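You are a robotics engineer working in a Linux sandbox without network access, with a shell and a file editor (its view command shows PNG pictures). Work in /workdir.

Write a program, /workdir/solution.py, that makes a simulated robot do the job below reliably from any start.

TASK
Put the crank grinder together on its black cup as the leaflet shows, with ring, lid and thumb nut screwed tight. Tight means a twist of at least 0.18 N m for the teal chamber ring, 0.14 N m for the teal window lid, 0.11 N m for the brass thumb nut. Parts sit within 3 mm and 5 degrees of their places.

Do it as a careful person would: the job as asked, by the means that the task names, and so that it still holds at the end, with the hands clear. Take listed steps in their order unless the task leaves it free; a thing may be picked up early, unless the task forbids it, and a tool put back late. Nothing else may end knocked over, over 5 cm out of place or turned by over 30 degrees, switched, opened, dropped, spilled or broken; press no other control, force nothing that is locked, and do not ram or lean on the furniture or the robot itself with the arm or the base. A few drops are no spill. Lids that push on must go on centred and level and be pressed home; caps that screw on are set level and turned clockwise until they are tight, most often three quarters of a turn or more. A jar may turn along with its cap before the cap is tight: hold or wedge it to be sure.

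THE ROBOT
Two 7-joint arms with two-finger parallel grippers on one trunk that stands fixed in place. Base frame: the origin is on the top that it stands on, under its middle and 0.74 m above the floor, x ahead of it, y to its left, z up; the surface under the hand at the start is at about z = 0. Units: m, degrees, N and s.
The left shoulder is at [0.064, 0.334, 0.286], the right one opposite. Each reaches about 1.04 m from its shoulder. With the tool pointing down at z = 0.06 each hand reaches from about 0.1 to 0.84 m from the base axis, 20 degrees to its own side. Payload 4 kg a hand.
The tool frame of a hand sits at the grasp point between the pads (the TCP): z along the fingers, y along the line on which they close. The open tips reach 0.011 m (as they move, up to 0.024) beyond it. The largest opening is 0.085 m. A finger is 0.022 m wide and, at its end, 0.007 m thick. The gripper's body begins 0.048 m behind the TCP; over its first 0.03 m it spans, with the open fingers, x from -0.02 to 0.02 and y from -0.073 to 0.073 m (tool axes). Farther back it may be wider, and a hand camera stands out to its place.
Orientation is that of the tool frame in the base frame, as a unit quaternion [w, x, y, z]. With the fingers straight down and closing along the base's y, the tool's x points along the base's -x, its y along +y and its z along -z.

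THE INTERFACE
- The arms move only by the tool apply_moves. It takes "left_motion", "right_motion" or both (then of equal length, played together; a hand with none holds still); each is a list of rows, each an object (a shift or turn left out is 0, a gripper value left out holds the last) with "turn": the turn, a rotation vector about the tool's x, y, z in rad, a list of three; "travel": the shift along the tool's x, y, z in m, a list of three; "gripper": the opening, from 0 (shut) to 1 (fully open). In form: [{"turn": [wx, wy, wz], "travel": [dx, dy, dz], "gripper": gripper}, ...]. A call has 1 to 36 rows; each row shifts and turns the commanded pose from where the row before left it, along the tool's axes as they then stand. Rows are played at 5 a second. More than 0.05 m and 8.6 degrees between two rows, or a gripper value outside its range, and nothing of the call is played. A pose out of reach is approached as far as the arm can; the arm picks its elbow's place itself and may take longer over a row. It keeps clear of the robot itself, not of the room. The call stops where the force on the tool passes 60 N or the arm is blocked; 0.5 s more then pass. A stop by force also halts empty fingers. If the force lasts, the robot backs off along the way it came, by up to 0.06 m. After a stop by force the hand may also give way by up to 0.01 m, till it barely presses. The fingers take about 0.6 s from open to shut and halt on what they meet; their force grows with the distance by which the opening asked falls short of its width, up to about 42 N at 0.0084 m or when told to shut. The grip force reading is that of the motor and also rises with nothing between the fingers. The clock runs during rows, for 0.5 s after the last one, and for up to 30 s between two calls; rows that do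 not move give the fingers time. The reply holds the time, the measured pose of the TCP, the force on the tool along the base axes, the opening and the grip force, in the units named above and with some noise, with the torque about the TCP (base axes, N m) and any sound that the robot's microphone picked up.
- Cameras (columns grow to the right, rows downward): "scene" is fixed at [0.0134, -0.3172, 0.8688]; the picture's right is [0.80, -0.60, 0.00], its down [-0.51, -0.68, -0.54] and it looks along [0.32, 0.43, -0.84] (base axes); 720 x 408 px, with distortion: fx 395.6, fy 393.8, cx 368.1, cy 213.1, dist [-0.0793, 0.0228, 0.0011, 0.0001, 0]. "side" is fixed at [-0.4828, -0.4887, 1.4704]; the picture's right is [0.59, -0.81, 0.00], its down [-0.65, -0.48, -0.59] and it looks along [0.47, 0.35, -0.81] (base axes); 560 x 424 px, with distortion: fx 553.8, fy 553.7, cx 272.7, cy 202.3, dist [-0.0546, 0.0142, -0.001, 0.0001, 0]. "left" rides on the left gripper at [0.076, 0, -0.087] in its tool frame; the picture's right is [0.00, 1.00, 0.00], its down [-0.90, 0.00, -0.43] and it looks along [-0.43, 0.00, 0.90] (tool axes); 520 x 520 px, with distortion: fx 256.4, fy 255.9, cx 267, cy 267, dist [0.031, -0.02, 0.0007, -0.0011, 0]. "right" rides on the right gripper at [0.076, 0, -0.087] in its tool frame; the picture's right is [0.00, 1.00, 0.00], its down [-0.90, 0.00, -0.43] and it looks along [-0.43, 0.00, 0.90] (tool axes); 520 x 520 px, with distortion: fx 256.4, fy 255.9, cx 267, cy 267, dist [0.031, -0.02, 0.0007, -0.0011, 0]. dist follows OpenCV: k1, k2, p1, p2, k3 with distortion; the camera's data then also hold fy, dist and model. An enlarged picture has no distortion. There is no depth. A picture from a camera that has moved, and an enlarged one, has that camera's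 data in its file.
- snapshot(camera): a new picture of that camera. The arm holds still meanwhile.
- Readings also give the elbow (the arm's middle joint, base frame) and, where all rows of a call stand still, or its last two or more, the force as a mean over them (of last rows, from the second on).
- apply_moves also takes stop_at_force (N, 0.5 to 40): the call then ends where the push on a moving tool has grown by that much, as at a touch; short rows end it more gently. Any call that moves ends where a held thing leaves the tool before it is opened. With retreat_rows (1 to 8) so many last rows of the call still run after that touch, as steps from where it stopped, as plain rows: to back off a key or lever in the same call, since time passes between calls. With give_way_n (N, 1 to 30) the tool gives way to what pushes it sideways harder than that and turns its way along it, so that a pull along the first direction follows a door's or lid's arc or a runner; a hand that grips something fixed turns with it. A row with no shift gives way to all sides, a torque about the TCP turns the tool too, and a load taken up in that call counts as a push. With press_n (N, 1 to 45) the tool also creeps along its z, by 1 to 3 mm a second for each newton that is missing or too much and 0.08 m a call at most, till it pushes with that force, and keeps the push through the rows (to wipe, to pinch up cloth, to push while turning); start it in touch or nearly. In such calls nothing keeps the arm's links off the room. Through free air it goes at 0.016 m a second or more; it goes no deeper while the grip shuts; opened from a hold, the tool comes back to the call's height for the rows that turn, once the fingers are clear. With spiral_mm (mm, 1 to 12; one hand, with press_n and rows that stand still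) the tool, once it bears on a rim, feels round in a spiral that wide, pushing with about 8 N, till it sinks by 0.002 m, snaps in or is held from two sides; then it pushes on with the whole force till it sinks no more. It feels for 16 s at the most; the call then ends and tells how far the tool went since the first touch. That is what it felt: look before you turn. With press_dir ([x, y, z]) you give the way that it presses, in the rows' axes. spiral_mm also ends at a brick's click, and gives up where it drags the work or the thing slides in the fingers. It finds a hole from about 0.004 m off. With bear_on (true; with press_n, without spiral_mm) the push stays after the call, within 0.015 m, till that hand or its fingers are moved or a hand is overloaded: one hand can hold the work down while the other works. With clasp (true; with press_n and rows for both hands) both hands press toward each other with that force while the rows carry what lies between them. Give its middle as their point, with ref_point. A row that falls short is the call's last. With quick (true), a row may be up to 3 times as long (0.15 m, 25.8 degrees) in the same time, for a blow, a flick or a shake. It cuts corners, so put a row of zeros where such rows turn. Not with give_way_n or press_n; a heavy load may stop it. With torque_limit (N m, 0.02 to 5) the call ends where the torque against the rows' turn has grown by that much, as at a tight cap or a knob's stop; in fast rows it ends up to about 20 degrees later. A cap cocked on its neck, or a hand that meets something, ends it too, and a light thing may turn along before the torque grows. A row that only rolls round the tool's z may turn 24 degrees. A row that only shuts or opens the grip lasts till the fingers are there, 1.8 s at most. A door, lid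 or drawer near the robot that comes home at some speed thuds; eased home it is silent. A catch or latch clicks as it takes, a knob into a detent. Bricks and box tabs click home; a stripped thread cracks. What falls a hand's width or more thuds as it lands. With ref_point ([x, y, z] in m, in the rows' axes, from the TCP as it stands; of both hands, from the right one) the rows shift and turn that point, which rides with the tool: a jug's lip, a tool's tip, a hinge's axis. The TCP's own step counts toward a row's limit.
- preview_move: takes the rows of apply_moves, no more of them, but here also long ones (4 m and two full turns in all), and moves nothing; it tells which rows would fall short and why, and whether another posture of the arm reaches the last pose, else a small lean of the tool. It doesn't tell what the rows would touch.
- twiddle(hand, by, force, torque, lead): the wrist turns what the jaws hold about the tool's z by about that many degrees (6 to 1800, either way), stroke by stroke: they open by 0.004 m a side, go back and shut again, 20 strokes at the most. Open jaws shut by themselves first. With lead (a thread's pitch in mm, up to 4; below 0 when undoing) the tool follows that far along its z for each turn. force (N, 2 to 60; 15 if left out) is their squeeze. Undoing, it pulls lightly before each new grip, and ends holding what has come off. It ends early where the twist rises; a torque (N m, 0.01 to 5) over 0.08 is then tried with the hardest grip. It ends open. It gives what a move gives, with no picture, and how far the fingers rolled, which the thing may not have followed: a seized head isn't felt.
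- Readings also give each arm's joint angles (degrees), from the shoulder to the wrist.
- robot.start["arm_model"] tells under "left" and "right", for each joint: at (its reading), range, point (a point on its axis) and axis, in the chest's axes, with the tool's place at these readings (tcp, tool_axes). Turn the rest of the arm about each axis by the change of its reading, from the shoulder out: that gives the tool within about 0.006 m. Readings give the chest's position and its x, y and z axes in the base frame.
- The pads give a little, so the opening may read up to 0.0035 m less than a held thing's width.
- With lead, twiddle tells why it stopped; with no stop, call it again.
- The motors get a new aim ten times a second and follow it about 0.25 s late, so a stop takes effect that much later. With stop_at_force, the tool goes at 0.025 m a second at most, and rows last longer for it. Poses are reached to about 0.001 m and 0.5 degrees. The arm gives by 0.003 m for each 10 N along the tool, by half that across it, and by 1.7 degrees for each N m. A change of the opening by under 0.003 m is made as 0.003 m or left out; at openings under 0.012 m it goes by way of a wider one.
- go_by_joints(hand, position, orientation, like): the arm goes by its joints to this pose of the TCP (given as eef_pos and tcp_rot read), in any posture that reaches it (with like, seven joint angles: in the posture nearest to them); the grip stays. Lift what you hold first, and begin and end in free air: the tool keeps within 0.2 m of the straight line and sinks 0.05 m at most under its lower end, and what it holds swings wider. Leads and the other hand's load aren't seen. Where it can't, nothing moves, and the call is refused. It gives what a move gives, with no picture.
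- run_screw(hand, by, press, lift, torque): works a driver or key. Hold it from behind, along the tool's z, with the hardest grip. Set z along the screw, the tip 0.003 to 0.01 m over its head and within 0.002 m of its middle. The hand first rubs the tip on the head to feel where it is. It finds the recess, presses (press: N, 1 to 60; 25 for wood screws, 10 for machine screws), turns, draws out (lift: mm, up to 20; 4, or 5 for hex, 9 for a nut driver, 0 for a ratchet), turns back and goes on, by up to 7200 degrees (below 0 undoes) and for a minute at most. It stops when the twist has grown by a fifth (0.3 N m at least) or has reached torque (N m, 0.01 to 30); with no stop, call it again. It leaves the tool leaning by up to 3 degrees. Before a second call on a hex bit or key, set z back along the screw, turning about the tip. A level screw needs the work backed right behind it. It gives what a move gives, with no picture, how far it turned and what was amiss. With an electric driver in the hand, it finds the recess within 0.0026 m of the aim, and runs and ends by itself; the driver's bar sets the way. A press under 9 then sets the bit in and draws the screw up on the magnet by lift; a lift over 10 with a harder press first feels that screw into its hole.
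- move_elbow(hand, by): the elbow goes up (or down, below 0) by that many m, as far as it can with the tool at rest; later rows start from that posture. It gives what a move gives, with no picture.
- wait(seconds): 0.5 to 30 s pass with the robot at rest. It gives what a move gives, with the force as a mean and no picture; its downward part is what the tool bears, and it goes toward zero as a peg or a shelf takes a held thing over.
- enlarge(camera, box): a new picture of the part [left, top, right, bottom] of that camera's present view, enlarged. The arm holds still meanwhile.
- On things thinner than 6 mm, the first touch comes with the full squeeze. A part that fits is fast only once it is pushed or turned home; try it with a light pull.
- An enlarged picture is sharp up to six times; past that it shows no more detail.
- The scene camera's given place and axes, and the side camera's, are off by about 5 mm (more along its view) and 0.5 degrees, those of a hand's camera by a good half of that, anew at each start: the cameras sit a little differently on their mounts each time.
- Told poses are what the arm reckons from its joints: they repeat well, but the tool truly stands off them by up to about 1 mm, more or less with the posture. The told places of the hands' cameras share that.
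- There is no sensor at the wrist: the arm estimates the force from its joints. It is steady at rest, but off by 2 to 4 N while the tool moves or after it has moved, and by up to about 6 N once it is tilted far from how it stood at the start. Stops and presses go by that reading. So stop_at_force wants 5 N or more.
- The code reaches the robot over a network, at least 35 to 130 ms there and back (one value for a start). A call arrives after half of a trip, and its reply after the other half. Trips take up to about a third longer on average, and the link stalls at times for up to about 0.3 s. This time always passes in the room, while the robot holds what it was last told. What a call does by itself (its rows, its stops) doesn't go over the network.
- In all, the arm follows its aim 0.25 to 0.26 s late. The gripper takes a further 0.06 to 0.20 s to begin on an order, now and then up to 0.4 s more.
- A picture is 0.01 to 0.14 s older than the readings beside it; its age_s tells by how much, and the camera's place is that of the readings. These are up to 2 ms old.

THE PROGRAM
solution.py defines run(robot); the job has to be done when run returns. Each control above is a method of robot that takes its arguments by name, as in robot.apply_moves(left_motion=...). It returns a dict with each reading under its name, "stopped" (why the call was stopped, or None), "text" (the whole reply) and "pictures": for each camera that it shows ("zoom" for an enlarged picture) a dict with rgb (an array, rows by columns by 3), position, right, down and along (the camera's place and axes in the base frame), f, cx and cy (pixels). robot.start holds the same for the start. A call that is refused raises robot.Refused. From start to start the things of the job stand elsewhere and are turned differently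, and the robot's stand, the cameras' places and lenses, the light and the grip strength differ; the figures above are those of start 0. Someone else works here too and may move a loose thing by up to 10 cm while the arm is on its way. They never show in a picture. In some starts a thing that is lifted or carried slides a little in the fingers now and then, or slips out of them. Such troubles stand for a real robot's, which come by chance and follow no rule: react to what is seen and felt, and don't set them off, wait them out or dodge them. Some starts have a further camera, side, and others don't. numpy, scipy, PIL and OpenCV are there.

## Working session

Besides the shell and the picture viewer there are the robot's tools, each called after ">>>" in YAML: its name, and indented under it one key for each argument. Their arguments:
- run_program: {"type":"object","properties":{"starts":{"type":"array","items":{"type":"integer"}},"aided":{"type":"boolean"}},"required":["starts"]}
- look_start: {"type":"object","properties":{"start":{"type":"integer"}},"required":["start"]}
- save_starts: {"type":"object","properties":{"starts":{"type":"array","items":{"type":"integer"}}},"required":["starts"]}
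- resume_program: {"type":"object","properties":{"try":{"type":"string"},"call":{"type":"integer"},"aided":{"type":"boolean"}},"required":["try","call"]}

Start 0 reads:
time_s: 0.0
left_eef_pos: [0.4894, 0.3541, 0.2644]
left_tcp_rot: [0.0, 0.0, 1.0, 0.0]
left_wrist_force: [0.0, 0.0, 0.0]
left_torque: [0.0, 0.0, 0.0]
left_finger_gap: 0.0852
left_grip_force: 0.0
left_joint angles: [43.2, 32.7, 75.0, 93.4, -32.1, 79.1, -144.1]
left_elbow: [0.236, 0.178, 0.6371]
right_eef_pos: [0.5345, -0.0959, 0.2444]
right_tcp_rot: [0.001, 0.0, 1.0, 0.0]
right_wrist_force: [0.0, 0.0, 0.0]
right_torque: [0.0, 0.0, 0.0]
right_finger_gap: 0.0852
right_grip_force: 0.0
right_joint angles: [8.4, 36.5, -32.9, 72.6, 19.6, 76.3, 139.3]
right_elbow: [0.3061, -0.3, 0.6259]
chest position: [-0.0, -0.0, 0.2858]
chest axes: [[1.0, 0.0, 0.0], [0.0, 1.0, 0.0], [0.0, 0.0, 1.0]]
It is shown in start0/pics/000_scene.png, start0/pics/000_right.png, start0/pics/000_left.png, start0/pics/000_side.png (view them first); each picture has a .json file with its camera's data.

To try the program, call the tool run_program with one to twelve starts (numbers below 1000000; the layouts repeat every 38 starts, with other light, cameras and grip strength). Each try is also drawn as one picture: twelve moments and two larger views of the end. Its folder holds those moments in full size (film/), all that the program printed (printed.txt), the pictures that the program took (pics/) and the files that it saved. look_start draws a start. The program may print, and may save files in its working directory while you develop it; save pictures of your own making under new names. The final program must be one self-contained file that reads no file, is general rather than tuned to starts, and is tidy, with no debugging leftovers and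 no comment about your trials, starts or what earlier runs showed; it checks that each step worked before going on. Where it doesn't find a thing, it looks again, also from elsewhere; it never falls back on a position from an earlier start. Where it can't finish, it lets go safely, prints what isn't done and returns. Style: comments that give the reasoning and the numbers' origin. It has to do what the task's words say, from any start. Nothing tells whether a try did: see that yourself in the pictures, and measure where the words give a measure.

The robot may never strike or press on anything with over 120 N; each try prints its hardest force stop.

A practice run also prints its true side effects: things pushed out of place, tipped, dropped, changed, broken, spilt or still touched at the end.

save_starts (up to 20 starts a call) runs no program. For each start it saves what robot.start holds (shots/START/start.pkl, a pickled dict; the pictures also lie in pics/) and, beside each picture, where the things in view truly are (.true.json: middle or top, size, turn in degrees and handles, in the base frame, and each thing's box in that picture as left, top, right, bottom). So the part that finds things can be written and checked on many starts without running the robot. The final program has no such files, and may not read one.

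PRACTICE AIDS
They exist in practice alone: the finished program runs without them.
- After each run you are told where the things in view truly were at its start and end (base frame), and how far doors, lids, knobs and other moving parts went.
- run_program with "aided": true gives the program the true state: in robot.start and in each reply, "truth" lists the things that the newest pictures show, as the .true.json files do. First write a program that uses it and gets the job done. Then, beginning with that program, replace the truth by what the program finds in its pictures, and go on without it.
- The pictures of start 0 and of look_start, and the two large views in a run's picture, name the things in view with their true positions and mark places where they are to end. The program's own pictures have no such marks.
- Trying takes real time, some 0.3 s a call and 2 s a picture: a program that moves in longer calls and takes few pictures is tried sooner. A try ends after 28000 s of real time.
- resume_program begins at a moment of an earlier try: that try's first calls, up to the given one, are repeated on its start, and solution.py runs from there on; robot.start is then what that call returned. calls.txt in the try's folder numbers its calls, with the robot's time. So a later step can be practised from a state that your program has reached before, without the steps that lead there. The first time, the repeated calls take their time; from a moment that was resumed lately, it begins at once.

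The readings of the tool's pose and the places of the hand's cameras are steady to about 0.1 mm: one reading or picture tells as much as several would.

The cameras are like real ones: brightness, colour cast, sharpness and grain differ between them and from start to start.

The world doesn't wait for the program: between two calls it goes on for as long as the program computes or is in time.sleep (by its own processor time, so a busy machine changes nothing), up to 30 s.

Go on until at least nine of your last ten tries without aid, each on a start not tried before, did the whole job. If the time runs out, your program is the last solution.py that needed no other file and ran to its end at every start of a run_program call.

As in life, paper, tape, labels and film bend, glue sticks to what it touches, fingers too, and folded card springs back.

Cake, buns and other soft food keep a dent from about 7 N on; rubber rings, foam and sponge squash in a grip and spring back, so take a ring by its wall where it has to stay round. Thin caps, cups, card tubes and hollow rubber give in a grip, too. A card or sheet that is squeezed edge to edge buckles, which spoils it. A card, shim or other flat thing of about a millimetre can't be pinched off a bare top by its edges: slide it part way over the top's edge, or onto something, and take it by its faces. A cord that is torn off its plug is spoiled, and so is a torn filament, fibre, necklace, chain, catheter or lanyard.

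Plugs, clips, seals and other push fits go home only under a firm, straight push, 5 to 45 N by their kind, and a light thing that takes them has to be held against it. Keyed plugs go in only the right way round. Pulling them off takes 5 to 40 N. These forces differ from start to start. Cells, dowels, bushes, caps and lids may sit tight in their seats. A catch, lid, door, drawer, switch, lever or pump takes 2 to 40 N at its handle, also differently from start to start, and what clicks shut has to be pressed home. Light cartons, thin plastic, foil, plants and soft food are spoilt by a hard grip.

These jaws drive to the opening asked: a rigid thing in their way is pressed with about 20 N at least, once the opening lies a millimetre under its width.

```bash
cd /workdir; ls -laR . | head -60; cat start0/pics/*.json; python3 -c "import cv2, numpy, scipy; print(cv2.__version__, numpy.__version__, scipy.__version__)"; nproc; free -g
```

```text
.:
total 16
drwxr-xr-x  4 agent agent 4096 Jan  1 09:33 .
drwxr-xr-x 22 root  root  4096 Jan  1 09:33 ..
drwxr-xr-x  2 agent agent 4096 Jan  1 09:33 pics
drwxr-xr-x  3 agent agent 4096 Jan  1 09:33 start0

./pics:
total 8
drwxr-xr-x 2 agent agent 4096 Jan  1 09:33 .
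drwxr-xr-x 4 agent agent 4096 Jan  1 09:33 ..

./start0:
total 12
drwxr-xr-x 3 agent agent 4096 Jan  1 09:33 .
drwxr-xr-x 4 agent agent 4096 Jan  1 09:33 ..
drwxr-xr-x 2 agent agent 4096 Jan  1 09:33 pics

./start0/pics:
total 1500
drwxr-xr-x 2 agent agent   4096 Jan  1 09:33 .
drwxr-xr-x 3 agent agent   4096 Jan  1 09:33 ..
-rw-r--r-- 1 agent agent    269 Jan  1  1970 000_left.json
-rw-r--r-- 1 agent agent 370113 Jan  1  1970 000_left.png
-rw-r--r-- 1 agent agent    273 Jan  1  1970 000_right.json
-rw-r--r-- 1 agent agent 379826 Jan  1  1970 000_right.png
-rw-r--r-- 1 agent agent    277 Jan  1  1970 000_scene.json
-rw-r--r-- 1 agent agent 388098 Jan  1  1970 000_scene.png
-rw-r--r-- 1 agent agent    276 Jan  1  1970 000_side.json
-rw-r--r-- 1 agent agent 367513 Jan  1  1970 000_side.png
{"position": [0.413, 0.354, 0.3503], "right": [0.0008, 1.0, 0.0004], "down": [0.9024, -0.0009, 0.4311], "along": [0.4311, 0.0001, -0.9024], "f": 256.4, "cx": 267.0, "cy": 267.0, "fy": 255.9, "dist": [0.031, -0.02, 0.0007, -0.0011, 0], "model": "radial", "age_s": 0.038}{"position": [0.4577, -0.096, 0.3293], "right": [0.0009, 1.0, -0.0001], "down": [0.9017, -0.0008, 0.4323], "along": [0.4323, -0.0006, -0.9017], "f": 256.4, "cx": 267.0, "cy": 267.0, "fy": 255.9, "dist": [0.031, -0.02, 0.0007, -0.0011, 0], "model": "radial", "age_s": 0.047}{"position": [0.0134, -0.3172, 0.8688], "right": [0.8005, -0.5994, 0.0], "down": [-0.5061, -0.6759, -0.5357], "along": [0.3211, 0.4288, -0.8444], "f": 395.6, "cx": 368.1, "cy": 213.1, "fy": 393.8, "dist": [-0.0793, 0.0228, 0.0011, 0.0001, 0], "model": "radial", "age_s": 0.042}{"position": [-0.4828, -0.4887, 1.4704], "right": [0.5904, -0.8071, 0.0], "down": [-0.6534, -0.478, -0.587], "along": [0.4737, 0.3466, -0.8096], "f": 553.8, "cx": 272.7, "cy": 202.3,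 "fy": 553.7, "dist": [-0.0546, 0.0142, -0.001, 0.0001, 0], "model": "radial", "age_s": 0.048}4.12.0 2.3.5 1.16.1
2
               total        used        free      shared  buff/cache   available
Mem:               3           0           3           0           0           3
Swap:              0           0           0
```

View /workdir/start0/pics/000_scene.png

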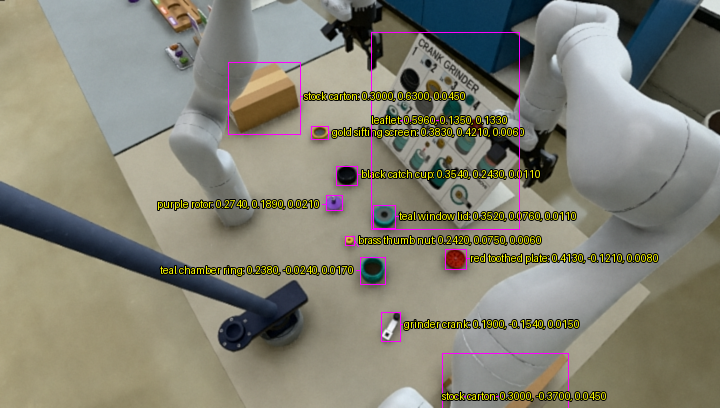

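View /workdir/start0/pics/000_right.png

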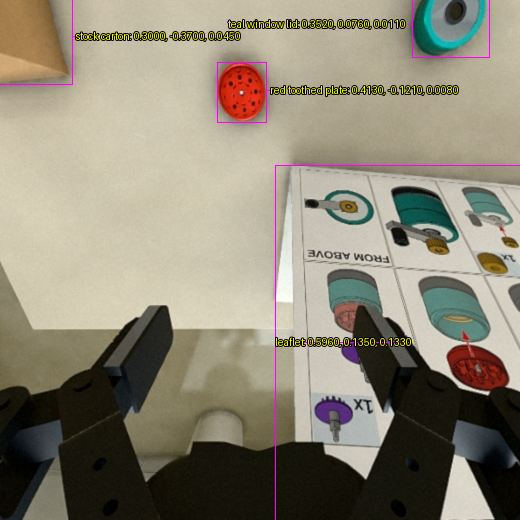

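View /workdir/start0/pics/000_left.png

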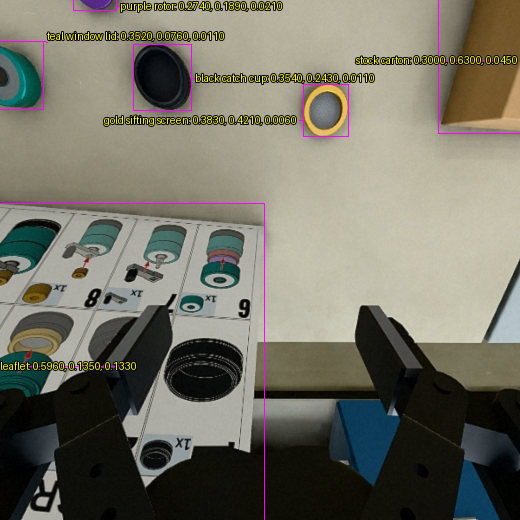

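View /workdir/start0/pics/000_side.png

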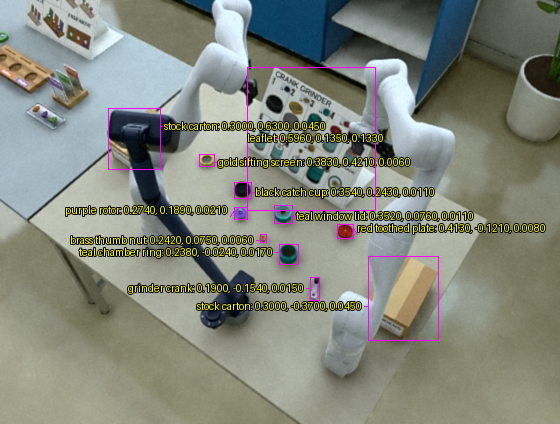

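>>> save_starts:
  starts: [0,1,2,3,4,5,6,7,8,9,10,11,12,13,14,15,16,17,18,19]

```text
shots/0: start.pkl, pics/000_scene.true.json, pics/000_right.true.json, pics/000_left.true.json, pics/000_side.true.json
shots/1: start.pkl, pics/000_scene.true.json, pics/000_right.true.json, pics/000_left.true.json, pics/000_side.true.json
shots/2: start.pkl, pics/000_scene.true.json, pics/000_right.true.json, pics/000_left.true.json, pics/000_side.true.json
shots/3: start.pkl, pics/000_scene.true.json, pics/000_right.true.json, pics/000_left.true.json, pics/000_side.true.json
shots/4: start.pkl, pics/000_scene.true.json, pics/000_right.true.json, pics/000_left.true.json, pics/000_side.true.json
shots/5: start.pkl, pics/000_scene.true.json, pics/000_right.true.json, pics/000_left.true.json, pics/000_side.true.json
shots/6: start.pkl, pics/000_scene.true.json, pics/000_right.true.json, pics/000_left.true.json, pics/000_side.true.json
shots/7: start.pkl, pics/000_scene.true.json, pics/000_right.true.json, pics/000_left.true.json, pics/000_side.true.json
shots/8: start.pkl, pics/000_scene.true.json, pics/000_right.true.json, pics/000_left.true.json, pics/000_side.true.json
shots/9: start.pkl, pics/000_scene.true.json, pics/000_right.true.json, pics/000_left.true.json, pics/000_side.true.json
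shots/10: start.pkl, pics/000_scene.true.json, pics/000_right.true.json, pics/000_left.true.json, pics/000_side.true.json
shots/11: start.pkl, pics/000_scene.true.json, pics/000_right.true.json, pics/000_left.true.json, pics/000_side.true.json
shots/12: start.pkl, pics/000_scene.true.json, pics/000_right.true.json, pics/000_left.true.json, pics/000_side.true.json
shots/13: start.pkl, pics/000_scene.true.json, pics/000_right.true.json, pics/000_left.true.json, pics/000_side.true.json
shots/14: start.pkl, pics/000_scene.true.json, pics/000_right.true.json, pics/000_left.true.json, pics/000_side.true.json
shots/15: start.pkl, pics/000_scene.true.json, pics/000_right.true.json, pics/000_left.true.json, pics/000_side.true.json
shots/16: start.pkl, pics/000_scene.true.json, pics/000_right.true.json, pics/000_left.true.json, pics/000_side.true.json
shots/17: start.pkl, pics/000_scene.true.json, pics/000_right.true.json, pics/000_left.true.json, pics/000_side.true.json
shots/18: start.pkl, pics/000_scene.true.json, pics/000_right.true.json, pics/000_left.true.json, pics/000_side.true.json
shots/19: start.pkl, pics/000_scene.true.json, pics/000_right.true.json, pics/000_left.true.json, pics/000_side.true.json
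```

>>> save_starts:
  starts: [20,21,22,23,24,25,26,27,28,29,30,31,32,33,34,35,36,37]

```text
shots/20: start.pkl, pics/000_scene.true.json, pics/000_right.true.json, pics/000_left.true.json, pics/000_side.true.json
shots/21: start.pkl, pics/000_scene.true.json, pics/000_right.true.json, pics/000_left.true.json, pics/000_side.true.json
shots/22: start.pkl, pics/000_scene.true.json, pics/000_right.true.json, pics/000_left.true.json, pics/000_side.true.json
shots/23: start.pkl, pics/000_scene.true.json, pics/000_right.true.json, pics/000_left.true.json, pics/000_side.true.json
shots/24: start.pkl, pics/000_scene.true.json, pics/000_right.true.json, pics/000_left.true.json, pics/000_side.true.json
shots/25: start.pkl, pics/000_scene.true.json, pics/000_right.true.json, pics/000_left.true.json, pics/000_side.true.json
shots/26: start.pkl, pics/000_scene.true.json, pics/000_right.true.json, pics/000_left.true.json, pics/000_side.true.json
shots/27: start.pkl, pics/000_scene.true.json, pics/000_right.true.json, pics/000_left.true.json, pics/000_side.true.json
shots/28: start.pkl, pics/000_scene.true.json, pics/000_right.true.json, pics/000_left.true.json, pics/000_side.true.json
shots/29: start.pkl, pics/000_scene.true.json, pics/000_right.true.json, pics/000_left.true.json, pics/000_side.true.json
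shots/30: start.pkl, pics/000_scene.true.json, pics/000_right.true.json, pics/000_left.true.json, pics/000_side.true.json
shots/31: start.pkl, pics/000_scene.true.json, pics/000_right.true.json, pics/000_left.true.json, pics/000_side.true.json
shots/32: start.pkl, pics/000_scene.true.json, pics/000_right.true.json, pics/000_left.true.json, pics/000_side.true.json
shots/33: start.pkl, pics/000_scene.true.json, pics/000_right.true.json, pics/000_left.true.json, pics/000_side.true.json
shots/34: start.pkl, pics/000_scene.true.json, pics/000_right.true.json, pics/000_left.true.json, pics/000_side.true.json
shots/35: start.pkl, pics/000_scene.true.json, pics/000_right.true.json, pics/000_left.true.json, pics/000_side.true.json
shots/36: start.pkl, pics/000_scene.true.json, pics/000_right.true.json, pics/000_left.true.json, pics/000_side.true.json
shots/37: start.pkl, pics/000_scene.true.json, pics/000_right.true.json, pics/000_left.true.json, pics/000_side.true.json
```

```bash
cd /workdir; ls shots/0 shots/0/pics; cat shots/0/pics/000_scene.true.json; python3 -c "
import pickle
d=pickle.load(open('shots/0/start.pkl','rb'))
for k,v in d.items():
    if k=='pictures':
        for c,p in v.items(): print(c,{a:(b if a!='rgb' else b.shape) for a,b in p.items()})
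    else: print(k,repr(v))
"
```

```text
shots/0:
pics
start.pkl

shots/0/pics:
000_left.json
000_left.png
000_left.true.json
000_right.json
000_right.png
000_right.true.json
000_scene.json
000_scene.png
000_scene.true.json
000_side.json
000_side.png
000_side.true.json
{"time_s": 0.0, "things": [{"name": "black catch cup", "centre": [0.354, 0.243, 0.011], "size": [0.056, 0.056, 0.021], "yaw": -9.0, "tilt": 0, "foot_top_z": [0.0, 0.021], "box": [336, 166, 357, 185]}, {"name": "gold sifting screen", "centre": [0.383, 0.421, 0.006], "size": [0.049, 0.049, 0.012], "yaw": -52.0, "tilt": 0, "foot_top_z": [0.0, 0.012], "box": [311, 126, 328, 139]}, {"name": "red toothed plate", "centre": [0.413, -0.121, 0.008], "size": [0.049, 0.049, 0.016], "yaw": -172.0, "tilt": 0, "foot_top_z": [0.0, 0.016], "box": [445, 249, 466, 269]}, {"name": "purple rotor", "centre": [0.274, 0.189, 0.021], "size": [0.043, 0.043, 0.041], "yaw": 47.0, "tilt": 0, "foot_top_z": [0.0, 0.041], "box": [326, 195, 342, 210]}, {"name": "grinder crank", "centre": [0.19, -0.154, 0.015], "size": [0.059, 0.018, 0.03], "yaw": 22.0, "tilt": 0, "foot_top_z": [0.0, 0.03], "box": [381, 312, 400, 341]}, {"name": "teal chamber ring", "centre": [0.238, -0.024, 0.017], "size": [0.056, 0.056, 0.033], "yaw": 103.0, "tilt": 0, "foot_top_z": [0.0, 0.033], "box": [360, 257, 385, 284]}, {"name": "teal window lid", "centre": [0.352, 0.076, 0.011], "size": [0.056, 0.056, 0.022], "yaw": -58.0, "tilt": 0, "foot_top_z": [0.0, 0.023], "box": [373, 205, 395, 228]}, {"name": "brass thumb nut", "centre": [0.242, 0.075, 0.006], "size": [0.02, 0.02, 0.012], "yaw": -39.0, "tilt": 0, "foot_top_z": [0.0, 0.012], "box": [345, 236, 354, 245]}, {"name": "leaflet", "centre": [0.596, 0.135, 0.133], "size": [0.42, 0.193, 0.265], "yaw": -95.0, "tilt":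 0, "foot_top_z": [0.0, 0.265], "box": [371, 32, 519, 229]}, {"name": "stock carton", "centre": [0.3, 0.63, 0.045], "size": [0.13, 0.2, 0.09], "yaw": -93.0, "tilt": 0, "foot_top_z": [0.0, 0.09], "box": [228, 62, 300, 134]}, {"name": "stock carton", "centre": [0.3, -0.37, 0.045], "size": [0.13, 0.2, 0.09], "yaw": -87.0, "tilt": 0, "foot_top_z": [0.0, 0.09], "box": [442, 353, 568, 436]}]}stopped None
text 'time_s: 0.0\nleft_eef_pos: [0.4894, 0.3541, 0.2644]\nleft_tcp_rot: [0.0, 0.0, 1.0, 0.0]\nleft_wrist_force: [0.0, 0.0, 0.0]\nleft_torque: [0.0, 0.0, 0.0]\nleft_finger_gap: 0.0852\nleft_grip_force: 0.0\nleft_joint angles: [43.2, 32.7, 75.0, 93.4, -32.1, 79.1, -144.1]\nleft_elbow: [0.236, 0.178, 0.6371]\nright_eef_pos: [0.5345, -0.0959, 0.2444]\nright_tcp_rot: [0.001, 0.0, 1.0, 0.0]\nright_wrist_force: [0.0, 0.0, 0.0]\nright_torque: [0.0, 0.0, 0.0]\nright_finger_gap: 0.0852\nright_grip_force: 0.0\nright_joint angles: [8.4, 36.5, -32.9, 72.6, 19.6, 76.3, 139.3]\nright_elbow: [0.3061, -0.3, 0.6259]\nchest position: [-0.0, -0.0, 0.2858]\nchest axes: [[1.0, 0.0, 0.0], [0.0, 1.0, 0.0], [0.0, 0.0, 1.0]]'
time_s 0.0
left_eef_pos [0.4894, 0.3541, 0.2644]
left_tcp_rot [0.0, 0.0, 1.0, 0.0]
left_wrist_force [0.0, 0.0, 0.0]
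left_torque [0.0, 0.0, 0.0]
left_finger_gap 0.0852
left_grip_force 0.0
left_joint angles [43.2, 32.7, 75.0, 93.4, -32.1, 79.1, -144.1]
left_elbow [0.236, 0.178, 0.6371]
right_eef_pos [0.5345, -0.0959, 0.2444]
right_tcp_rot [0.001, 0.0, 1.0, 0.0]
right_wrist_force [0.0, 0.0, 0.0]
right_torque [0.0, 0.0, 0.0]
right_finger_gap 0.0852
right_grip_force 0.0
right_joint angles [8.4, 36.5, -32.9, 72.6, 19.6, 76.3, 139.3]
right_elbow [0.3061, -0.3, 0.6259]
chest position [-0.0, -0.0, 0.2858]
chest axes [[1.0, 0.0, 0.0], [0.0, 1.0, 0.0], [0.0, 0.0, 1.0]]
scene {'position': array([ 0.0134, -0.3172,  0.8688]), 'right': array([ 0.8005, -0.5994,  0.    ]), 'down': array([-0.5061, -0.6759, -0.5357]), 'along': array([ 0.3211,  0.4288, -0.8444]), 'f': 395.6, 'cx': 368.1, 'cy': 213.1, 'fy': 393.8, 'dist': array([-0.0793,  0.0228,  0.0011,  0.0001,  0.    ]), 'model': 'radial', 'age_s': 0.042, 'rgb': (408, 720, 3)}
right {'position': array([ 0.4577, -0.096 ,  0.3293]), 'right': array([ 9.e-04,  1.e+00, -1.e-04]), 'down': array([ 9.017e-01, -8.000e-04,  4.323e-01]), 'along': array([ 4.323e-01, -6.000e-04, -9.017e-01]), 'f': 256.4, 'cx': 267.0, 'cy': 267.0, 'fy': 255.9, 'dist': array([ 0.031 , -0.02  ,  0.0007, -0.0011,  0.    ]), 'model': 'radial', 'age_s': 0.047, 'rgb': (520, 520, 3)}
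left {'position': array([0.413 , 0.354 , 0.3503]), 'right': array([8.e-04, 1.e+00, 4.e-04]), 'down': array([ 9.024e-01, -9.000e-04,  4.311e-01]), 'along': array([ 4.311e-01,  1.000e-04, -9.024e-01]), 'f': 256.4, 'cx': 267.0, 'cy': 267.0, 'fy': 255.9, 'dist': array([ 0.031 , -0.02  ,  0.0007, -0.0011,  0.    ]), 'model': 'radial', 'age_s': 0.038, 'rgb': (520, 520, 3)}
side {'position': array([-0.4828, -0.4887,  1.4704]), 'right': array([ 0.5904, -0.8071,  0.    ]), 'down': array([-0.6534, -0.478 , -0.587 ]), 'along': array([ 0.4737,  0.3466, -0.8096]), 'f': 553.8, 'cx': 272.7, 'cy': 202.3, 'fy': 553.7, 'dist': array([-0.0546,  0.0142, -0.001 ,  0.0001,  0.    ]), 'model': 'radial', 'age_s': 0.048, 'rgb': (424, 560, 3)}
arm_model {'left': {'at': [43.24, 32.68, 75.03, 93.38, -32.1, 79.09, -144.1], 'range': [[-175.0, 175.0], [-126.0, 126.0], [-175.0, 175.0], [2.0, 145.0], [-175.0, 175.0], [-117.0, 117.0], [-175.0, 175.0]], 'point': [[0.06, 0.33, -0.1283], [0.0637, 0.3339, 0.0], [0.1508, 0.2607, 0.1771], [0.2362, 0.1782, 0.3509], [0.4047, 0.2934, 0.3082], [0.489, 0.3543, 0.2882], [0.4892, 0.3541, 0.1207]], 'axis': [[0.0, 0.0, -1.0], [0.685, 0.7285, 0.0], [0.3933, -0.3699, 0.8417], [-0.4155, 0.7452, 0.5216], [0.7955, 0.5757, -0.1888], [-0.5863, 0.8101, -0.0003], [0.0005, 0.0, -1.0]], 'slides': [False, False, False, False, False, False, False], 'tcp': [0.4893, 0.3541, -0.0213], 'tool_axes': [[-1.0, 0.0001, -0.0005], [0.0001, 1.0, 0.0], [0.0005, 0.0, -1.0]]}, 'right': {'at': [8.43, 36.54, -32.93, 72.55, 19.55, 76.3, 139.26], 'range': [[-175.0, 175.0], [-126.0, 126.0], [-175.0, 175.0], [2.0, 145.0], [-175.0, 175.0], [-117.0, 117.0], [-175.0, 175.0]], 'point': [[0.06, -0.33, -0.1283], [0.0608, -0.3353, 0.0], [0.1856, -0.3233, 0.1691], [0.306, -0.3, 0.3402], [0.456, -0.1631, 0.2931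], [0.534, -0.0958, 0.2681], [0.5342, -0.0958, 0.1006]], 'axis': [[0.0, 0.0, 1.0], [-0.1467, 0.9892, 0.0], [-0.5889, -0.0873, -0.8035], [-0.5552, 0.7662, 0.3237], [-0.7369, -0.6336, 0.2358], [-0.6523, 0.758, -0.0017], [-0.002, 0.0005, 1.0]], 'slides': [False, False, False, False, False, False, False], 'tcp': [0.5345, -0.0958, -0.0414], 'tool_axes': [[-1.0, 0.0004, -0.002], [0.0004, 1.0, -0.0005], [0.002, -0.0005, -1.0]]}}
```

```bash
cd /workdir; python3 -c "
import json,pickle,numpy as np
for s in range(38):
    t=json.load(open(f'shots/{s}/pics/000_scene.true.json'))
    d=pickle.load(open(f'shots/{s}/start.pkl','rb'))
    print(s, d['left_eef_pos'], d['right_eef_pos'], d['chest position'], list(d['pictures']), np.round(d['pictures']['scene']['position'],2))
    print('    ', ' | '.join(f\"{x['name'].split()[-1]} {x['centre'][0]:.2f},{x['centre'][1]:.2f} y{x['yaw']:.0f}\" + (f' T{x[\"tilt\"]}' if x['tilt'] else '') for x in t['things']))
"
```

```text
0 [0.4894, 0.3541, 0.2644] [0.5345, -0.0959, 0.2444] [-0.0, -0.0, 0.2858] ['scene', 'right', 'left', 'side'] [ 0.01 -0.32  0.87]
     cup 0.35,0.24 y-9 | screen 0.38,0.42 y-52 | plate 0.41,-0.12 y-172 | rotor 0.27,0.19 y47 | crank 0.19,-0.15 y22 | ring 0.24,-0.02 y103 | lid 0.35,0.08 y-58 | nut 0.24,0.07 y-39 | leaflet 0.60,0.14 y-95 | carton 0.30,0.63 y-93 | carton 0.30,-0.37 y-87
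1 [0.4237, 0.3419, 0.3403] [0.3743, -0.0407, 0.308] [-0.0, 0.0, 0.2858] ['scene', 'right', 'left', 'side'] [ 0.93 -0.04  0.64]
     cup 0.20,0.23 y36 | screen 0.41,0.11 y-18 | plate 0.14,-0.06 y-154 | rotor 0.17,0.36 y45 | crank 0.22,-0.21 y15 | ring 0.32,-0.24 y114 | lid 0.28,0.06 y172 | nut 0.47,0.28 y-107 | leaflet 0.65,0.08 y-92 | carton 0.35,0.58 y-93
2 [0.4123, 0.2051, 0.3303] [0.4182, -0.1911, 0.3216] [0.0, -0.0, 0.2857] ['scene', 'right', 'left', 'side'] [ 0.68 -0.08  0.82]
     cup 0.13,0.06 y165 | screen 0.03,0.23 y115 | plate 0.32,-0.25 y-106 | rotor 0.11,-0.06 y72 | crank 0.32,-0.14 y7 | ring 0.36,0.12 y-145 | lid 0.23,0.27 y167 | nut 0.28,0.18 y-23 | leaflet 0.56,0.04 y-93 | carton 0.25,0.48 y-93
3 [0.4595, 0.5096, 0.3092] [0.3756, 0.0299, 0.3406] [-0.0001, -0.0, 0.2858] ['scene', 'right', 'left', 'side'] [0.83 0.3  0.88]
     cup 0.16,0.24 y-84 | screen 0.51,0.15 y-18 | plate 0.39,-0.28 y122 | rotor 0.39,0.09 y-7 | crank 0.39,0.02 y129 | ring 0.40,-0.17 y150 | lid 0.38,0.40 y172 | nut 0.28,0.03 y60 | carton 0.40,0.53 y-93 | leaflet 0.69,0.08 y-89
4 [0.4371, 0.1429, 0.2924] [0.4887, -0.239, 0.2603] [0.0001, -0.0, 0.2858] ['scene', 'right', 'left', 'side'] [ 0.04 -0.4   0.81]
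     cup 0.41,-0.10 y-65 | screen 0.53,0.26 y-34 | plate 0.44,-0.29 y-92 | rotor 0.21,0.13 y147 | crank 0.42,0.07 y21 | ring 0.42,-0.01 y-93 | lid 0.44,0.24 y-13 | nut 0.38,0.17 y-44 | carton 0.40,-0.47 y-87 | leaflet 0.70,0.03 y-90
5 [0.5407, 0.0567, 0.3155] [0.4639, -0.2842, 0.2728] [-0.0, 0.0001, 0.2856] ['scene', 'right', 'left', 'side'] [0.94 0.14 0.82]
     cup 0.39,-0.18 y-174 | screen 0.48,0.07 y59 | plate 0.20,-0.33 y116 | rotor 0.43,0.26 y-113 | crank 0.47,-0.09 y-126 | ring 0.28,0.16 y-60 | lid 0.53,0.33 y73 | nut 0.39,0.03 y28 | leaflet 0.71,0.02 y-89 | carton 0.40,-0.47 y-87
6 [0.4258, 0.1729, 0.2722] [0.5012, -0.2105, 0.2499] [-0.0001, 0.0001, 0.2858] ['scene', 'right', 'left', 'side'] [ 0.02 -0.35  0.87]
     cup 0.53,0.27 y-20 | screen 0.49,0.18 y14 | plate 0.34,-0.23 y17 | rotor 0.54,0.11 y-86 | crank 0.49,-0.13 y151 | ring 0.53,-0.05 y-140 | lid 0.43,0.01 y-93 | nut 0.47,-0.23 y-76 | leaflet 0.70,-0.10 y-90 | carton 0.40,0.43 y-93 | carton 0.40,-0.57 y-87
7 [0.3683, 0.0772, 0.3222] [0.4673, -0.2776, 0.3461] [0.0002, 0.0001, 0.2858] ['scene', 'right', 'left', 'side'] [0.2  0.64 0.7 ]
     cup 0.42,-0.23 y-165 | screen 0.26,0.06 y-50 | plate 0.46,0.06 y-63 | rotor 0.53,0.15 y175 | crank 0.52,-0.16 y13 | ring 0.18,-0.33 y131 | lid 0.21,0.21 y29 | nut 0.41,-0.10 y-110 | leaflet 0.71,-0.11 y-91 | carton 0.40,-0.57 y-87 | carton 0.40,0.43 y-93
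8 [0.4403, 0.1325, 0.2566] [0.4971, -0.2198, 0.256] [0.0002, 0.0, 0.2857] ['scene', 'right', 'left', 'side'] [-0.09 -0.39  0.87]
     cup 0.22,0.03 y87 | screen 0.37,0.31 y1 | plate 0.13,-0.20 y11 | rotor 0.38,0.12 y138 | crank 0.26,-0.23 y-91 | ring 0.27,0.12 y-62 | lid 0.23,0.34 y78 | nut 0.15,0.04 y-148 | leaflet 0.54,-0.04 y-91 | carton 0.25,-0.42 y-87
9 [0.4314, 0.1584, 0.2907] [0.4171, -0.1933, 0.3465] [-0.0001, -0.0001, 0.2857] ['scene', 'right', 'left', 'side'] [0.9  0.26 0.74]
     cup 0.20,-0.01 y-178 | screen 0.45,0.26 y148 | plate 0.30,-0.02 y-153 | rotor 0.35,0.36 y35 | crank 0.32,-0.15 y-154 | ring 0.24,0.10 y-45 | lid 0.40,0.09 y-129 | nut 0.42,0.16 y13 | leaflet 0.67,0.03 y-86 | carton 0.40,-0.47 y-87 | carton 0.40,0.53 y-93
10 [0.5013, 0.2084, 0.2455] [0.4444, -0.118, 0.3215] [0.0001, 0.0001, 0.286] ['scene', 'right', 'left', 'side'] [ 1.19 -0.1   0.86]
     cup 0.33,0.13 y133 | screen 0.29,0.29 y4 | plate 0.22,-0.33 y-179 | rotor 0.27,-0.02 y-151 | crank 0.24,-0.09 y-148 | ring 0.29,-0.17 y-95 | lid 0.16,0.24 y-37 | nut 0.16,0.03 y-7 | leaflet 0.56,0.01 y-90 | carton 0.25,0.48 y-93
11 [0.5182, 0.1637, 0.2543] [0.4799, -0.2552, 0.3397] [0.0001, -0.0001, 0.2857] ['scene', 'right', 'left', 'side'] [-0.11 -0.38  0.87]
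     cup 0.50,-0.15 y-30 | screen 0.43,-0.00 y40 | plate 0.21,-0.25 y-15 | rotor 0.54,-0.02 y-130 | crank 0.44,0.13 y24 | ring 0.54,0.08 y150 | lid 0.40,0.25 y-139 | nut 0.30,-0.10 y-107 | leaflet 0.71,0.10 y-91 | carton 0.40,-0.47 y-87 | carton 0.40,0.53 y-93
12 [0.4477, 0.1025, 0.2435] [0.4712, -0.2721, 0.3267] [0.0001, -0.0001, 0.2858] ['scene', 'right', 'left', 'side'] [0.8  0.15 0.9 ]
     cup 0.42,-0.02 y151 | screen 0.18,0.27 y-121 | plate 0.26,-0.32 y0 | rotor 0.51,0.18 y-33 | crank 0.40,-0.27 y170 | ring 0.43,-0.11 y-51 | lid 0.36,0.22 y-134 | nut 0.50,-0.15 y-140 | leaflet 0.68,0.16 y-84 | carton 0.40,-0.47 y-87
13 [0.4368, 0.6132, 0.2524] [0.3691, 0.074, 0.2542] [-0.0001, -0.0001, 0.2859] ['scene', 'right', 'left', 'side'] [ 0.43 -0.64  0.74]
     cup 0.17,0.26 y-101 | screen -0.10,0.25 y-25 | plate 0.19,-0.19 y23 | rotor 0.32,0.12 y19 | crank 0.20,0.07 y110 | ring 0.31,-0.01 y20 | lid 0.06,0.13 y105 | nut 0.45,0.06 y-107 | leaflet 0.39,0.33 y-45 | carton 0.51,-0.23 y-42
14 [0.4343, 0.15, 0.3287] [0.4743, -0.2652, 0.2997] [0.0001, -0.0, 0.2858] ['scene', 'right', 'left', 'side'] [-0.4   0.68  0.79]
     cup 0.39,-0.23 y87 | screen 0.34,0.26 y-7 | plate 0.28,0.03 y-175 | rotor 0.46,-0.01 y43 | crank 0.38,0.06 y-11 | ring 0.48,-0.25 y131 | lid 0.46,0.20 y-146 | nut 0.20,-0.33 y-102 | carton 0.40,-0.47 y-87 | leaflet 0.70,0.03 y-90
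15 [0.4909, 0.2332, 0.2447] [0.4395, -0.1357, 0.3134] [0.0003, 0.0, 0.2858] ['scene', 'right', 'left', 'side'] [-0.01 -0.25  0.83]
     cup 0.31,0.15 y158 | screen 0.23,0.38 y-5 | plate 0.37,-0.07 y77 | rotor 0.40,0.20 y151 | crank 0.28,-0.07 y147 | ring 0.21,0.03 y51 | lid 0.41,0.06 y-105 | nut 0.39,0.14 y46 | leaflet 0.58,0.17 y-90 | carton 0.30,-0.37 y-87
16 [0.4493, 0.4098, 0.3315] [0.3757, -0.0293, 0.3042] [-0.0, -0.0, 0.2858] ['scene', 'right', 'left', 'side'] [0.32 0.75 0.75]
     cup 0.35,0.24 y-176 | screen 0.28,0.30 y-9 | plate 0.32,-0.05 y-13 | rotor 0.41,0.06 y111 | crank 0.24,-0.27 y-175 | ring 0.19,0.10 y82 | lid 0.15,0.31 y-174 | nut 0.10,-0.09 y-11 | leaflet 0.59,0.17 y-85 | carton 0.30,0.63 y-93 | carton 0.30,-0.37 y-87
17 [0.543, -0.0092, 0.2812] [0.5011, -0.3897, 0.2741] [-0.0001, -0.0, 0.2858] ['scene', 'right', 'left', 'side'] [0.67 0.45 0.87]
     cup 0.38,-0.14 y20 | screen 0.33,0.25 y-180 | plate 0.17,-0.21 y45 | rotor 0.28,0.36 y-129 | crank 0.26,-0.15 y178 | ring 0.16,-0.04 y113 | lid 0.24,0.11 y-83 | nut 0.29,-0.09 y113 | leaflet 0.58,0.14 y-95 | carton 0.30,-0.37 y-87
18 [0.4782, 0.258, 0.317] [0.4267, -0.1714, 0.3024] [-0.0, 0.0, 0.2859] ['scene', 'right', 'left', 'side'] [0.33 0.82 0.61]
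     cup 0.36,0.06 y123 | screen 0.42,0.25 y6 | plate 0.36,-0.06 y116 | rotor 0.48,-0.06 y-34 | crank 0.29,-0.24 y150 | ring 0.38,-0.23 y65 | lid 0.45,0.34 y124 | nut 0.46,0.15 y47 | leaflet 0.66,0.12 y-86 | carton 0.40,0.53 y-93 | carton 0.40,-0.47 y-87
19 [0.444, 0.1207, 0.2604] [0.4918, -0.2313, 0.3056] [-0.0001, 0.0001, 0.2858] ['scene', 'right', 'left', 'side'] [ 1.02 -0.65  0.77]
     cup 0.20,0.24 y140 | screen 0.15,0.12 y170 | plate 0.32,-0.26 y-110 | rotor 0.37,0.02 y22 | crank 0.20,-0.16 y-180 | ring 0.24,-0.04 y-167 | lid 0.38,-0.15 y-6 | nut 0.33,0.08 y-112 | leaflet 0.55,-0.03 y-92
20 [0.4405, 0.1314, 0.3155] [0.456, -0.2952, 0.2925] [-0.0001, -0.0002, 0.2859] ['scene', 'right', 'left', 'side'] [ 0.93 -0.21  0.6 ]
     cup 0.45,-0.04 y113 | screen 0.24,0.28 y13 | plate 0.21,-0.23 y117 | rotor 0.28,0.08 y-56 | crank 0.43,-0.20 y127 | ring 0.18,-0.02 y111 | lid 0.43,0.29 y-78 | nut 0.42,0.10 y130 | leaflet 0.61,0.10 y-91 | carton 0.30,-0.42 y-87
21 [0.4932, 0.4071, 0.2653] [0.4507, -0.0907, 0.2647] [0.0002, 0.0001, 0.2859] ['scene', 'right', 'left', 'side'] [ 0.39 -0.54  0.79]
     cup 0.32,0.22 y176 | screen 0.16,0.34 y119 | plate 0.26,-0.12 y145 | rotor 0.21,0.21 y-80 | crank 0.32,0.01 y62 | ring 0.38,-0.24 y-8 | lid 0.35,0.11 y-104 | nut 0.25,0.14 y78 | leaflet 0.53,-0.02 y-91 | carton 0.25,0.48 y-93
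22 [0.5015, 0.3235, 0.3235] [0.4398, -0.1356, 0.3123] [0.0003, -0.0, 0.2857] ['scene', 'right', 'left', 'side'] [0.9  0.25 0.71]
     cup 0.19,0.11 y126 | screen 0.33,0.26 y44 | plate 0.39,0.08 y-124 | rotor 0.17,-0.05 y-122 | crank 0.28,-0.30 y12 | ring 0.40,-0.15 y58 | lid 0.48,0.31 y-150 | nut 0.40,-0.06 y49 | leaflet 0.61,0.03 y-89 | carton 0.30,0.53 y-93 | carton 0.30,-0.47 y-87
23 [0.447, 0.6293, 0.3168] [0.3762, 0.0144, 0.2478] [0.0, -0.0, 0.2859] ['scene', 'right', 'left', 'side'] [0.22 1.04 0.68]
     cup 0.36,0.25 y-111 | screen 0.15,0.13 y-135 | plate 0.27,0.10 y-139 | rotor 0.35,0.42 y157 | crank 0.13,-0.24 y62 | ring 0.23,-0.02 y-140 | lid 0.25,0.36 y179 | nut 0.37,0.16 y-151 | leaflet 0.53,0.13 y-89 | carton 0.25,0.63 y-93
24 [0.4442, 0.1187, 0.2382] [0.4714, -0.271, 0.2702] [-0.0001, -0.0, 0.2855] ['scene', 'right', 'left', 'side'] [ 0.92 -0.2   0.74]
     cup 0.44,0.11 y1 | screen 0.45,0.03 y50 | plate 0.24,-0.28 y159 | rotor 0.46,-0.09 y50 | crank 0.34,-0.31 y93 | ring 0.42,-0.19 y82 | lid 0.21,0.12 y-9 | nut 0.34,-0.05 y21 | leaflet 0.70,-0.12 y-93 | carton 0.40,0.43 y-93 | carton 0.40,-0.57 y-87
25 [0.4681, 0.2766, 0.3372] [0.5022, -0.2076, 0.2845] [-0.0001, 0.0, 0.2859] ['scene', 'right', 'left', 'side'] [0.87 0.27 0.68]
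     cup 0.28,0.01 y171 | screen 0.22,0.26 y-152 | plate 0.41,-0.22 y80 | rotor 0.28,0.09 y-145 | crank 0.38,0.01 y21 | ring 0.25,-0.29 y-10 | lid 0.37,0.28 y-114 | nut 0.42,0.14 y65 | leaflet 0.59,0.11 y-96 | carton 0.30,-0.47 y-87 | carton 0.30,0.53 y-93
26 [0.4279, 0.1689, 0.2934] [0.4836, -0.2497, 0.2634] [-0.0, 0.0002, 0.2859] ['scene', 'right', 'left', 'side'] [0.92 0.13 0.87]
     cup 0.40,0.01 y51 | screen 0.18,0.14 y138 | plate 0.53,-0.32 y38 | rotor 0.30,0.16 y129 | crank 0.40,-0.21 y-152 | ring 0.26,-0.20 y-111 | lid 0.31,0.33 y-122 | nut 0.18,-0.27 y-40 | leaflet 0.62,0.10 y-91 | carton 0.35,-0.52 y-87 | carton 0.35,0.48 y-93
27 [0.4185, 0.3467, 0.3067] [0.3732, -0.047, 0.3435] [-0.0001, -0.0, 0.2859] ['scene', 'right', 'left', 'side'] [-0.32 -0.44  0.72]
     cup 0.30,0.19 y50 | screen 0.18,-0.02 y98 | plate 0.23,-0.14 y139 | rotor -0.03,0.25 y-30 | crank 0.14,-0.23 y85 | ring 0.13,0.10 y124 | lid 0.20,0.27 y-172 | nut 0.06,-0.21 y-159 | leaflet 0.50,0.11 y-91 | carton 0.20,0.53 y-93
28 [0.3949, 0.2353, 0.3429] [0.4379, -0.1407, 0.3381] [-0.0, -0.0002, 0.2857] ['scene', 'right', 'left', 'side'] [-0.26  0.19  0.83]
     cup 0.34,-0.10 y-56 | screen 0.04,0.23 y16 | plate 0.14,0.06 y108 | rotor 0.22,0.03 y68 | crank 0.34,0.06 y112 | ring 0.22,-0.08 y-20 | lid 0.12,0.19 y40 | nut -0.03,0.07 y-117 | leaflet 0.36,0.33 y-45 | carton 0.54,-0.26 y-42
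29 [0.4211, 0.1848, 0.342] [0.4343, -0.1508, 0.2896] [-0.0001, 0.0001, 0.286] ['scene', 'right', 'left', 'side'] [ 0.98 -0.11  0.67]
     cup 0.11,-0.00 y-5 | screen 0.52,0.14 y-53 | plate 0.27,-0.04 y-171 | rotor 0.15,-0.12 y117 | crank 0.23,-0.11 y-2 | ring 0.23,-0.47 y-109 | lid 0.24,0.13 y0 | nut 0.15,-0.52 y68 | leaflet 0.51,-0.28 y-102 | carton 0.30,0.33 y-93
30 [0.4264, 0.1733, 0.2559] [0.4883, -0.239, 0.3096] [-0.0001, -0.0001, 0.2857] ['scene', 'right', 'left', 'side'] [ 0.1  -0.72  0.58]
     cup 0.49,-0.02 y-35 | screen 0.31,0.29 y99 | plate 0.38,-0.30 y-64 | rotor 0.44,0.18 y104 | crank 0.25,0.04 y-67 | ring 0.36,-0.19 y-98 | lid 0.47,0.29 y3 | nut 0.31,0.04 y7 | leaflet 0.70,-0.04 y-89 | carton 0.40,-0.47 y-87 | carton 0.40,0.53 y-93
31 [0.4622, 0.2861, 0.2391] [0.4514, -0.0852, 0.2705] [0.0001, 0.0, 0.2858] ['scene', 'right', 'left', 'side'] [ 0.9  -0.41  1.11]
     cup 0.43,0.14 y137 | screen 0.34,0.19 y-6 | plate 0.16,-0.11 y59 | rotor 0.51,-0.00 y-89 | crank 0.35,-0.20 y59 | ring 0.42,0.00 y119 | lid 0.41,0.35 y129 | nut 0.41,-0.13 y56 | leaflet 0.68,0.20 y-89 | carton 0.40,-0.37 y-87 | carton 0.40,0.63 y-93
32 [0.4559, 0.0574, 0.2591] [0.5408, -0.4171, 0.2789] [0.0001, 0.0, 0.2857] ['scene', 'right', 'left', 'side'] [0.8  0.25 0.91]
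     cup 0.23,-0.33 y1 | screen 0.40,0.20 y43 | plate 0.43,0.03 y-20 | rotor 0.30,0.10 y22 | crank 0.47,-0.22 y-60 | ring 0.25,-0.20 y63 | lid 0.33,0.35 y-157 | nut 0.36,-0.02 y-29 | leaflet 0.60,0.10 y-93 | carton 0.35,-0.52 y-87
33 [0.5165, 0.1686, 0.2382] [0.4935, -0.2285, 0.294] [-0.0, 0.0001, 0.2857] ['scene', 'right', 'left', 'side'] [-0.12 -0.45  0.8 ]
     cup 0.32,0.03 y-29 | screen 0.23,0.14 y67 | plate 0.33,-0.11 y-178 | rotor 0.23,-0.07 y-11 | crank 0.21,-0.26 y-35 | ring 0.45,-0.06 y118 | lid 0.33,0.19 y-48 | nut 0.20,0.00 y-6 | leaflet 0.61,0.05 y-89 | carton 0.30,-0.47 y-87
34 [0.373, 0.2693, 0.3269] [0.4444, -0.1171, 0.3011] [-0.0001, 0.0001, 0.2857] ['scene', 'right', 'left', 'side'] [ 0.48 -0.58  0.7 ]
     cup 0.11,0.21 y176 | screen 0.24,0.14 y150 | plate 0.33,-0.17 y125 | rotor 0.28,-0.02 y-28 | crank 0.19,-0.28 y-102 | ring 0.11,-0.18 y53 | lid 0.27,0.27 y120 | nut 0.27,-0.08 y54 | leaflet 0.54,-0.04 y-93 | carton 0.25,0.48 y-93
35 [0.4431, 0.315, 0.2892] [0.4546, -0.0678, 0.2809] [-0.0001, 0.0002, 0.2857] ['scene', 'right', 'left', 'side'] [ 0.43 -0.58  0.75]
     cup 0.39,0.25 y-179 | screen 0.17,0.36 y-161 | plate 0.36,-0.14 y-74 | rotor 0.35,0.15 y149 | crank 0.20,-0.21 y66 | ring 0.27,0.04 y128 | lid 0.23,0.13 y-171 | nut 0.27,-0.32 y-30 | leaflet 0.59,0.04 y-84 | carton 0.30,0.53 y-93
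36 [0.4108, 0.2082, 0.3278] [0.4444, -0.1177, 0.3328] [0.0001, -0.0002, 0.2857] ['scene', 'right', 'left', 'side'] [0.18 0.75 0.74]
     cup 0.42,-0.01 y-19 | screen 0.53,0.19 y168 | plate 0.17,0.02 y70 | rotor 0.36,0.21 y-2 | crank 0.19,-0.20 y9 | ring 0.35,-0.18 y-68 | lid 0.45,0.28 y-133 | nut 0.53,-0.11 y124 | leaflet 0.70,0.17 y-89 | carton 0.40,-0.37 y-87
37 [0.5401, -0.0521, 0.3373] [0.5135, -0.5094, 0.2816] [0.0001, 0.0, 0.2859] ['scene', 'right', 'left', 'side'] [0.66 0.72 1.18]
     cup 0.28,-0.18 y-32 | screen 0.21,0.35 y-159 | plate 0.34,-0.07 y-141 | rotor 0.20,0.28 y87 | crank 0.19,-0.24 y-121 | ring 0.10,0.10 y-165 | lid 0.28,0.02 y105 | nut 0.15,-0.14 y-137 | leaflet 0.52,0.14 y-87 | carton 0.25,-0.42 y-87
```

```bash
cd /workdir; python3 -c "
import json,pickle,numpy as np,collections
S=collections.defaultdict(collections.Counter)
for s in range(38):
    t=json.load(open(f'shots/{s}/pics/000_scene.true.json'))
    for x in t['things']: S[x['name']][(tuple(x['size']),tuple(x['foot_top_z']))]+=1
for k,v in S.items(): print(k,dict(v))
import cv2
ims=[cv2.imread(f'shots/{s}/pics/000_scene.png') for s in range(12)]
print([i.shape for i in ims])
ims=[cv2.resize(i,(660,374)) for i in ims]
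cv2.imwrite('/tmp/m.png',np.vstack([np.hstack(ims[i*3:i*3+3]) for i in range(4)]))
"
```

```text
black catch cup {((0.056, 0.056, 0.021), (0.0, 0.021)): 38}
gold sifting screen {((0.049, 0.049, 0.012), (0.0, 0.012)): 38}
red toothed plate {((0.049, 0.049, 0.016), (0.0, 0.016)): 38}
purple rotor {((0.043, 0.043, 0.041), (0.0, 0.041)): 38}
grinder crank {((0.059, 0.018, 0.03), (0.0, 0.03)): 38}
teal chamber ring {((0.056, 0.056, 0.033), (0.0, 0.033)): 38}
teal window lid {((0.056, 0.056, 0.022), (0.0, 0.023)): 38}
brass thumb nut {((0.02, 0.02, 0.012), (0.0, 0.012)): 38}
leaflet {((0.42, 0.193, 0.265), (0.0, 0.265)): 38}
stock carton {((0.13, 0.2, 0.09), (0.0, 0.09)): 50}
[(408, 720, 3), (408, 720, 3), (408, 720, 3), (408, 720, 3), (408, 720, 3), (408, 720, 3), (408, 720, 3), (408, 720, 3), (408, 720, 3), (408, 720, 3), (408, 720, 3), (408, 720, 3)]
```

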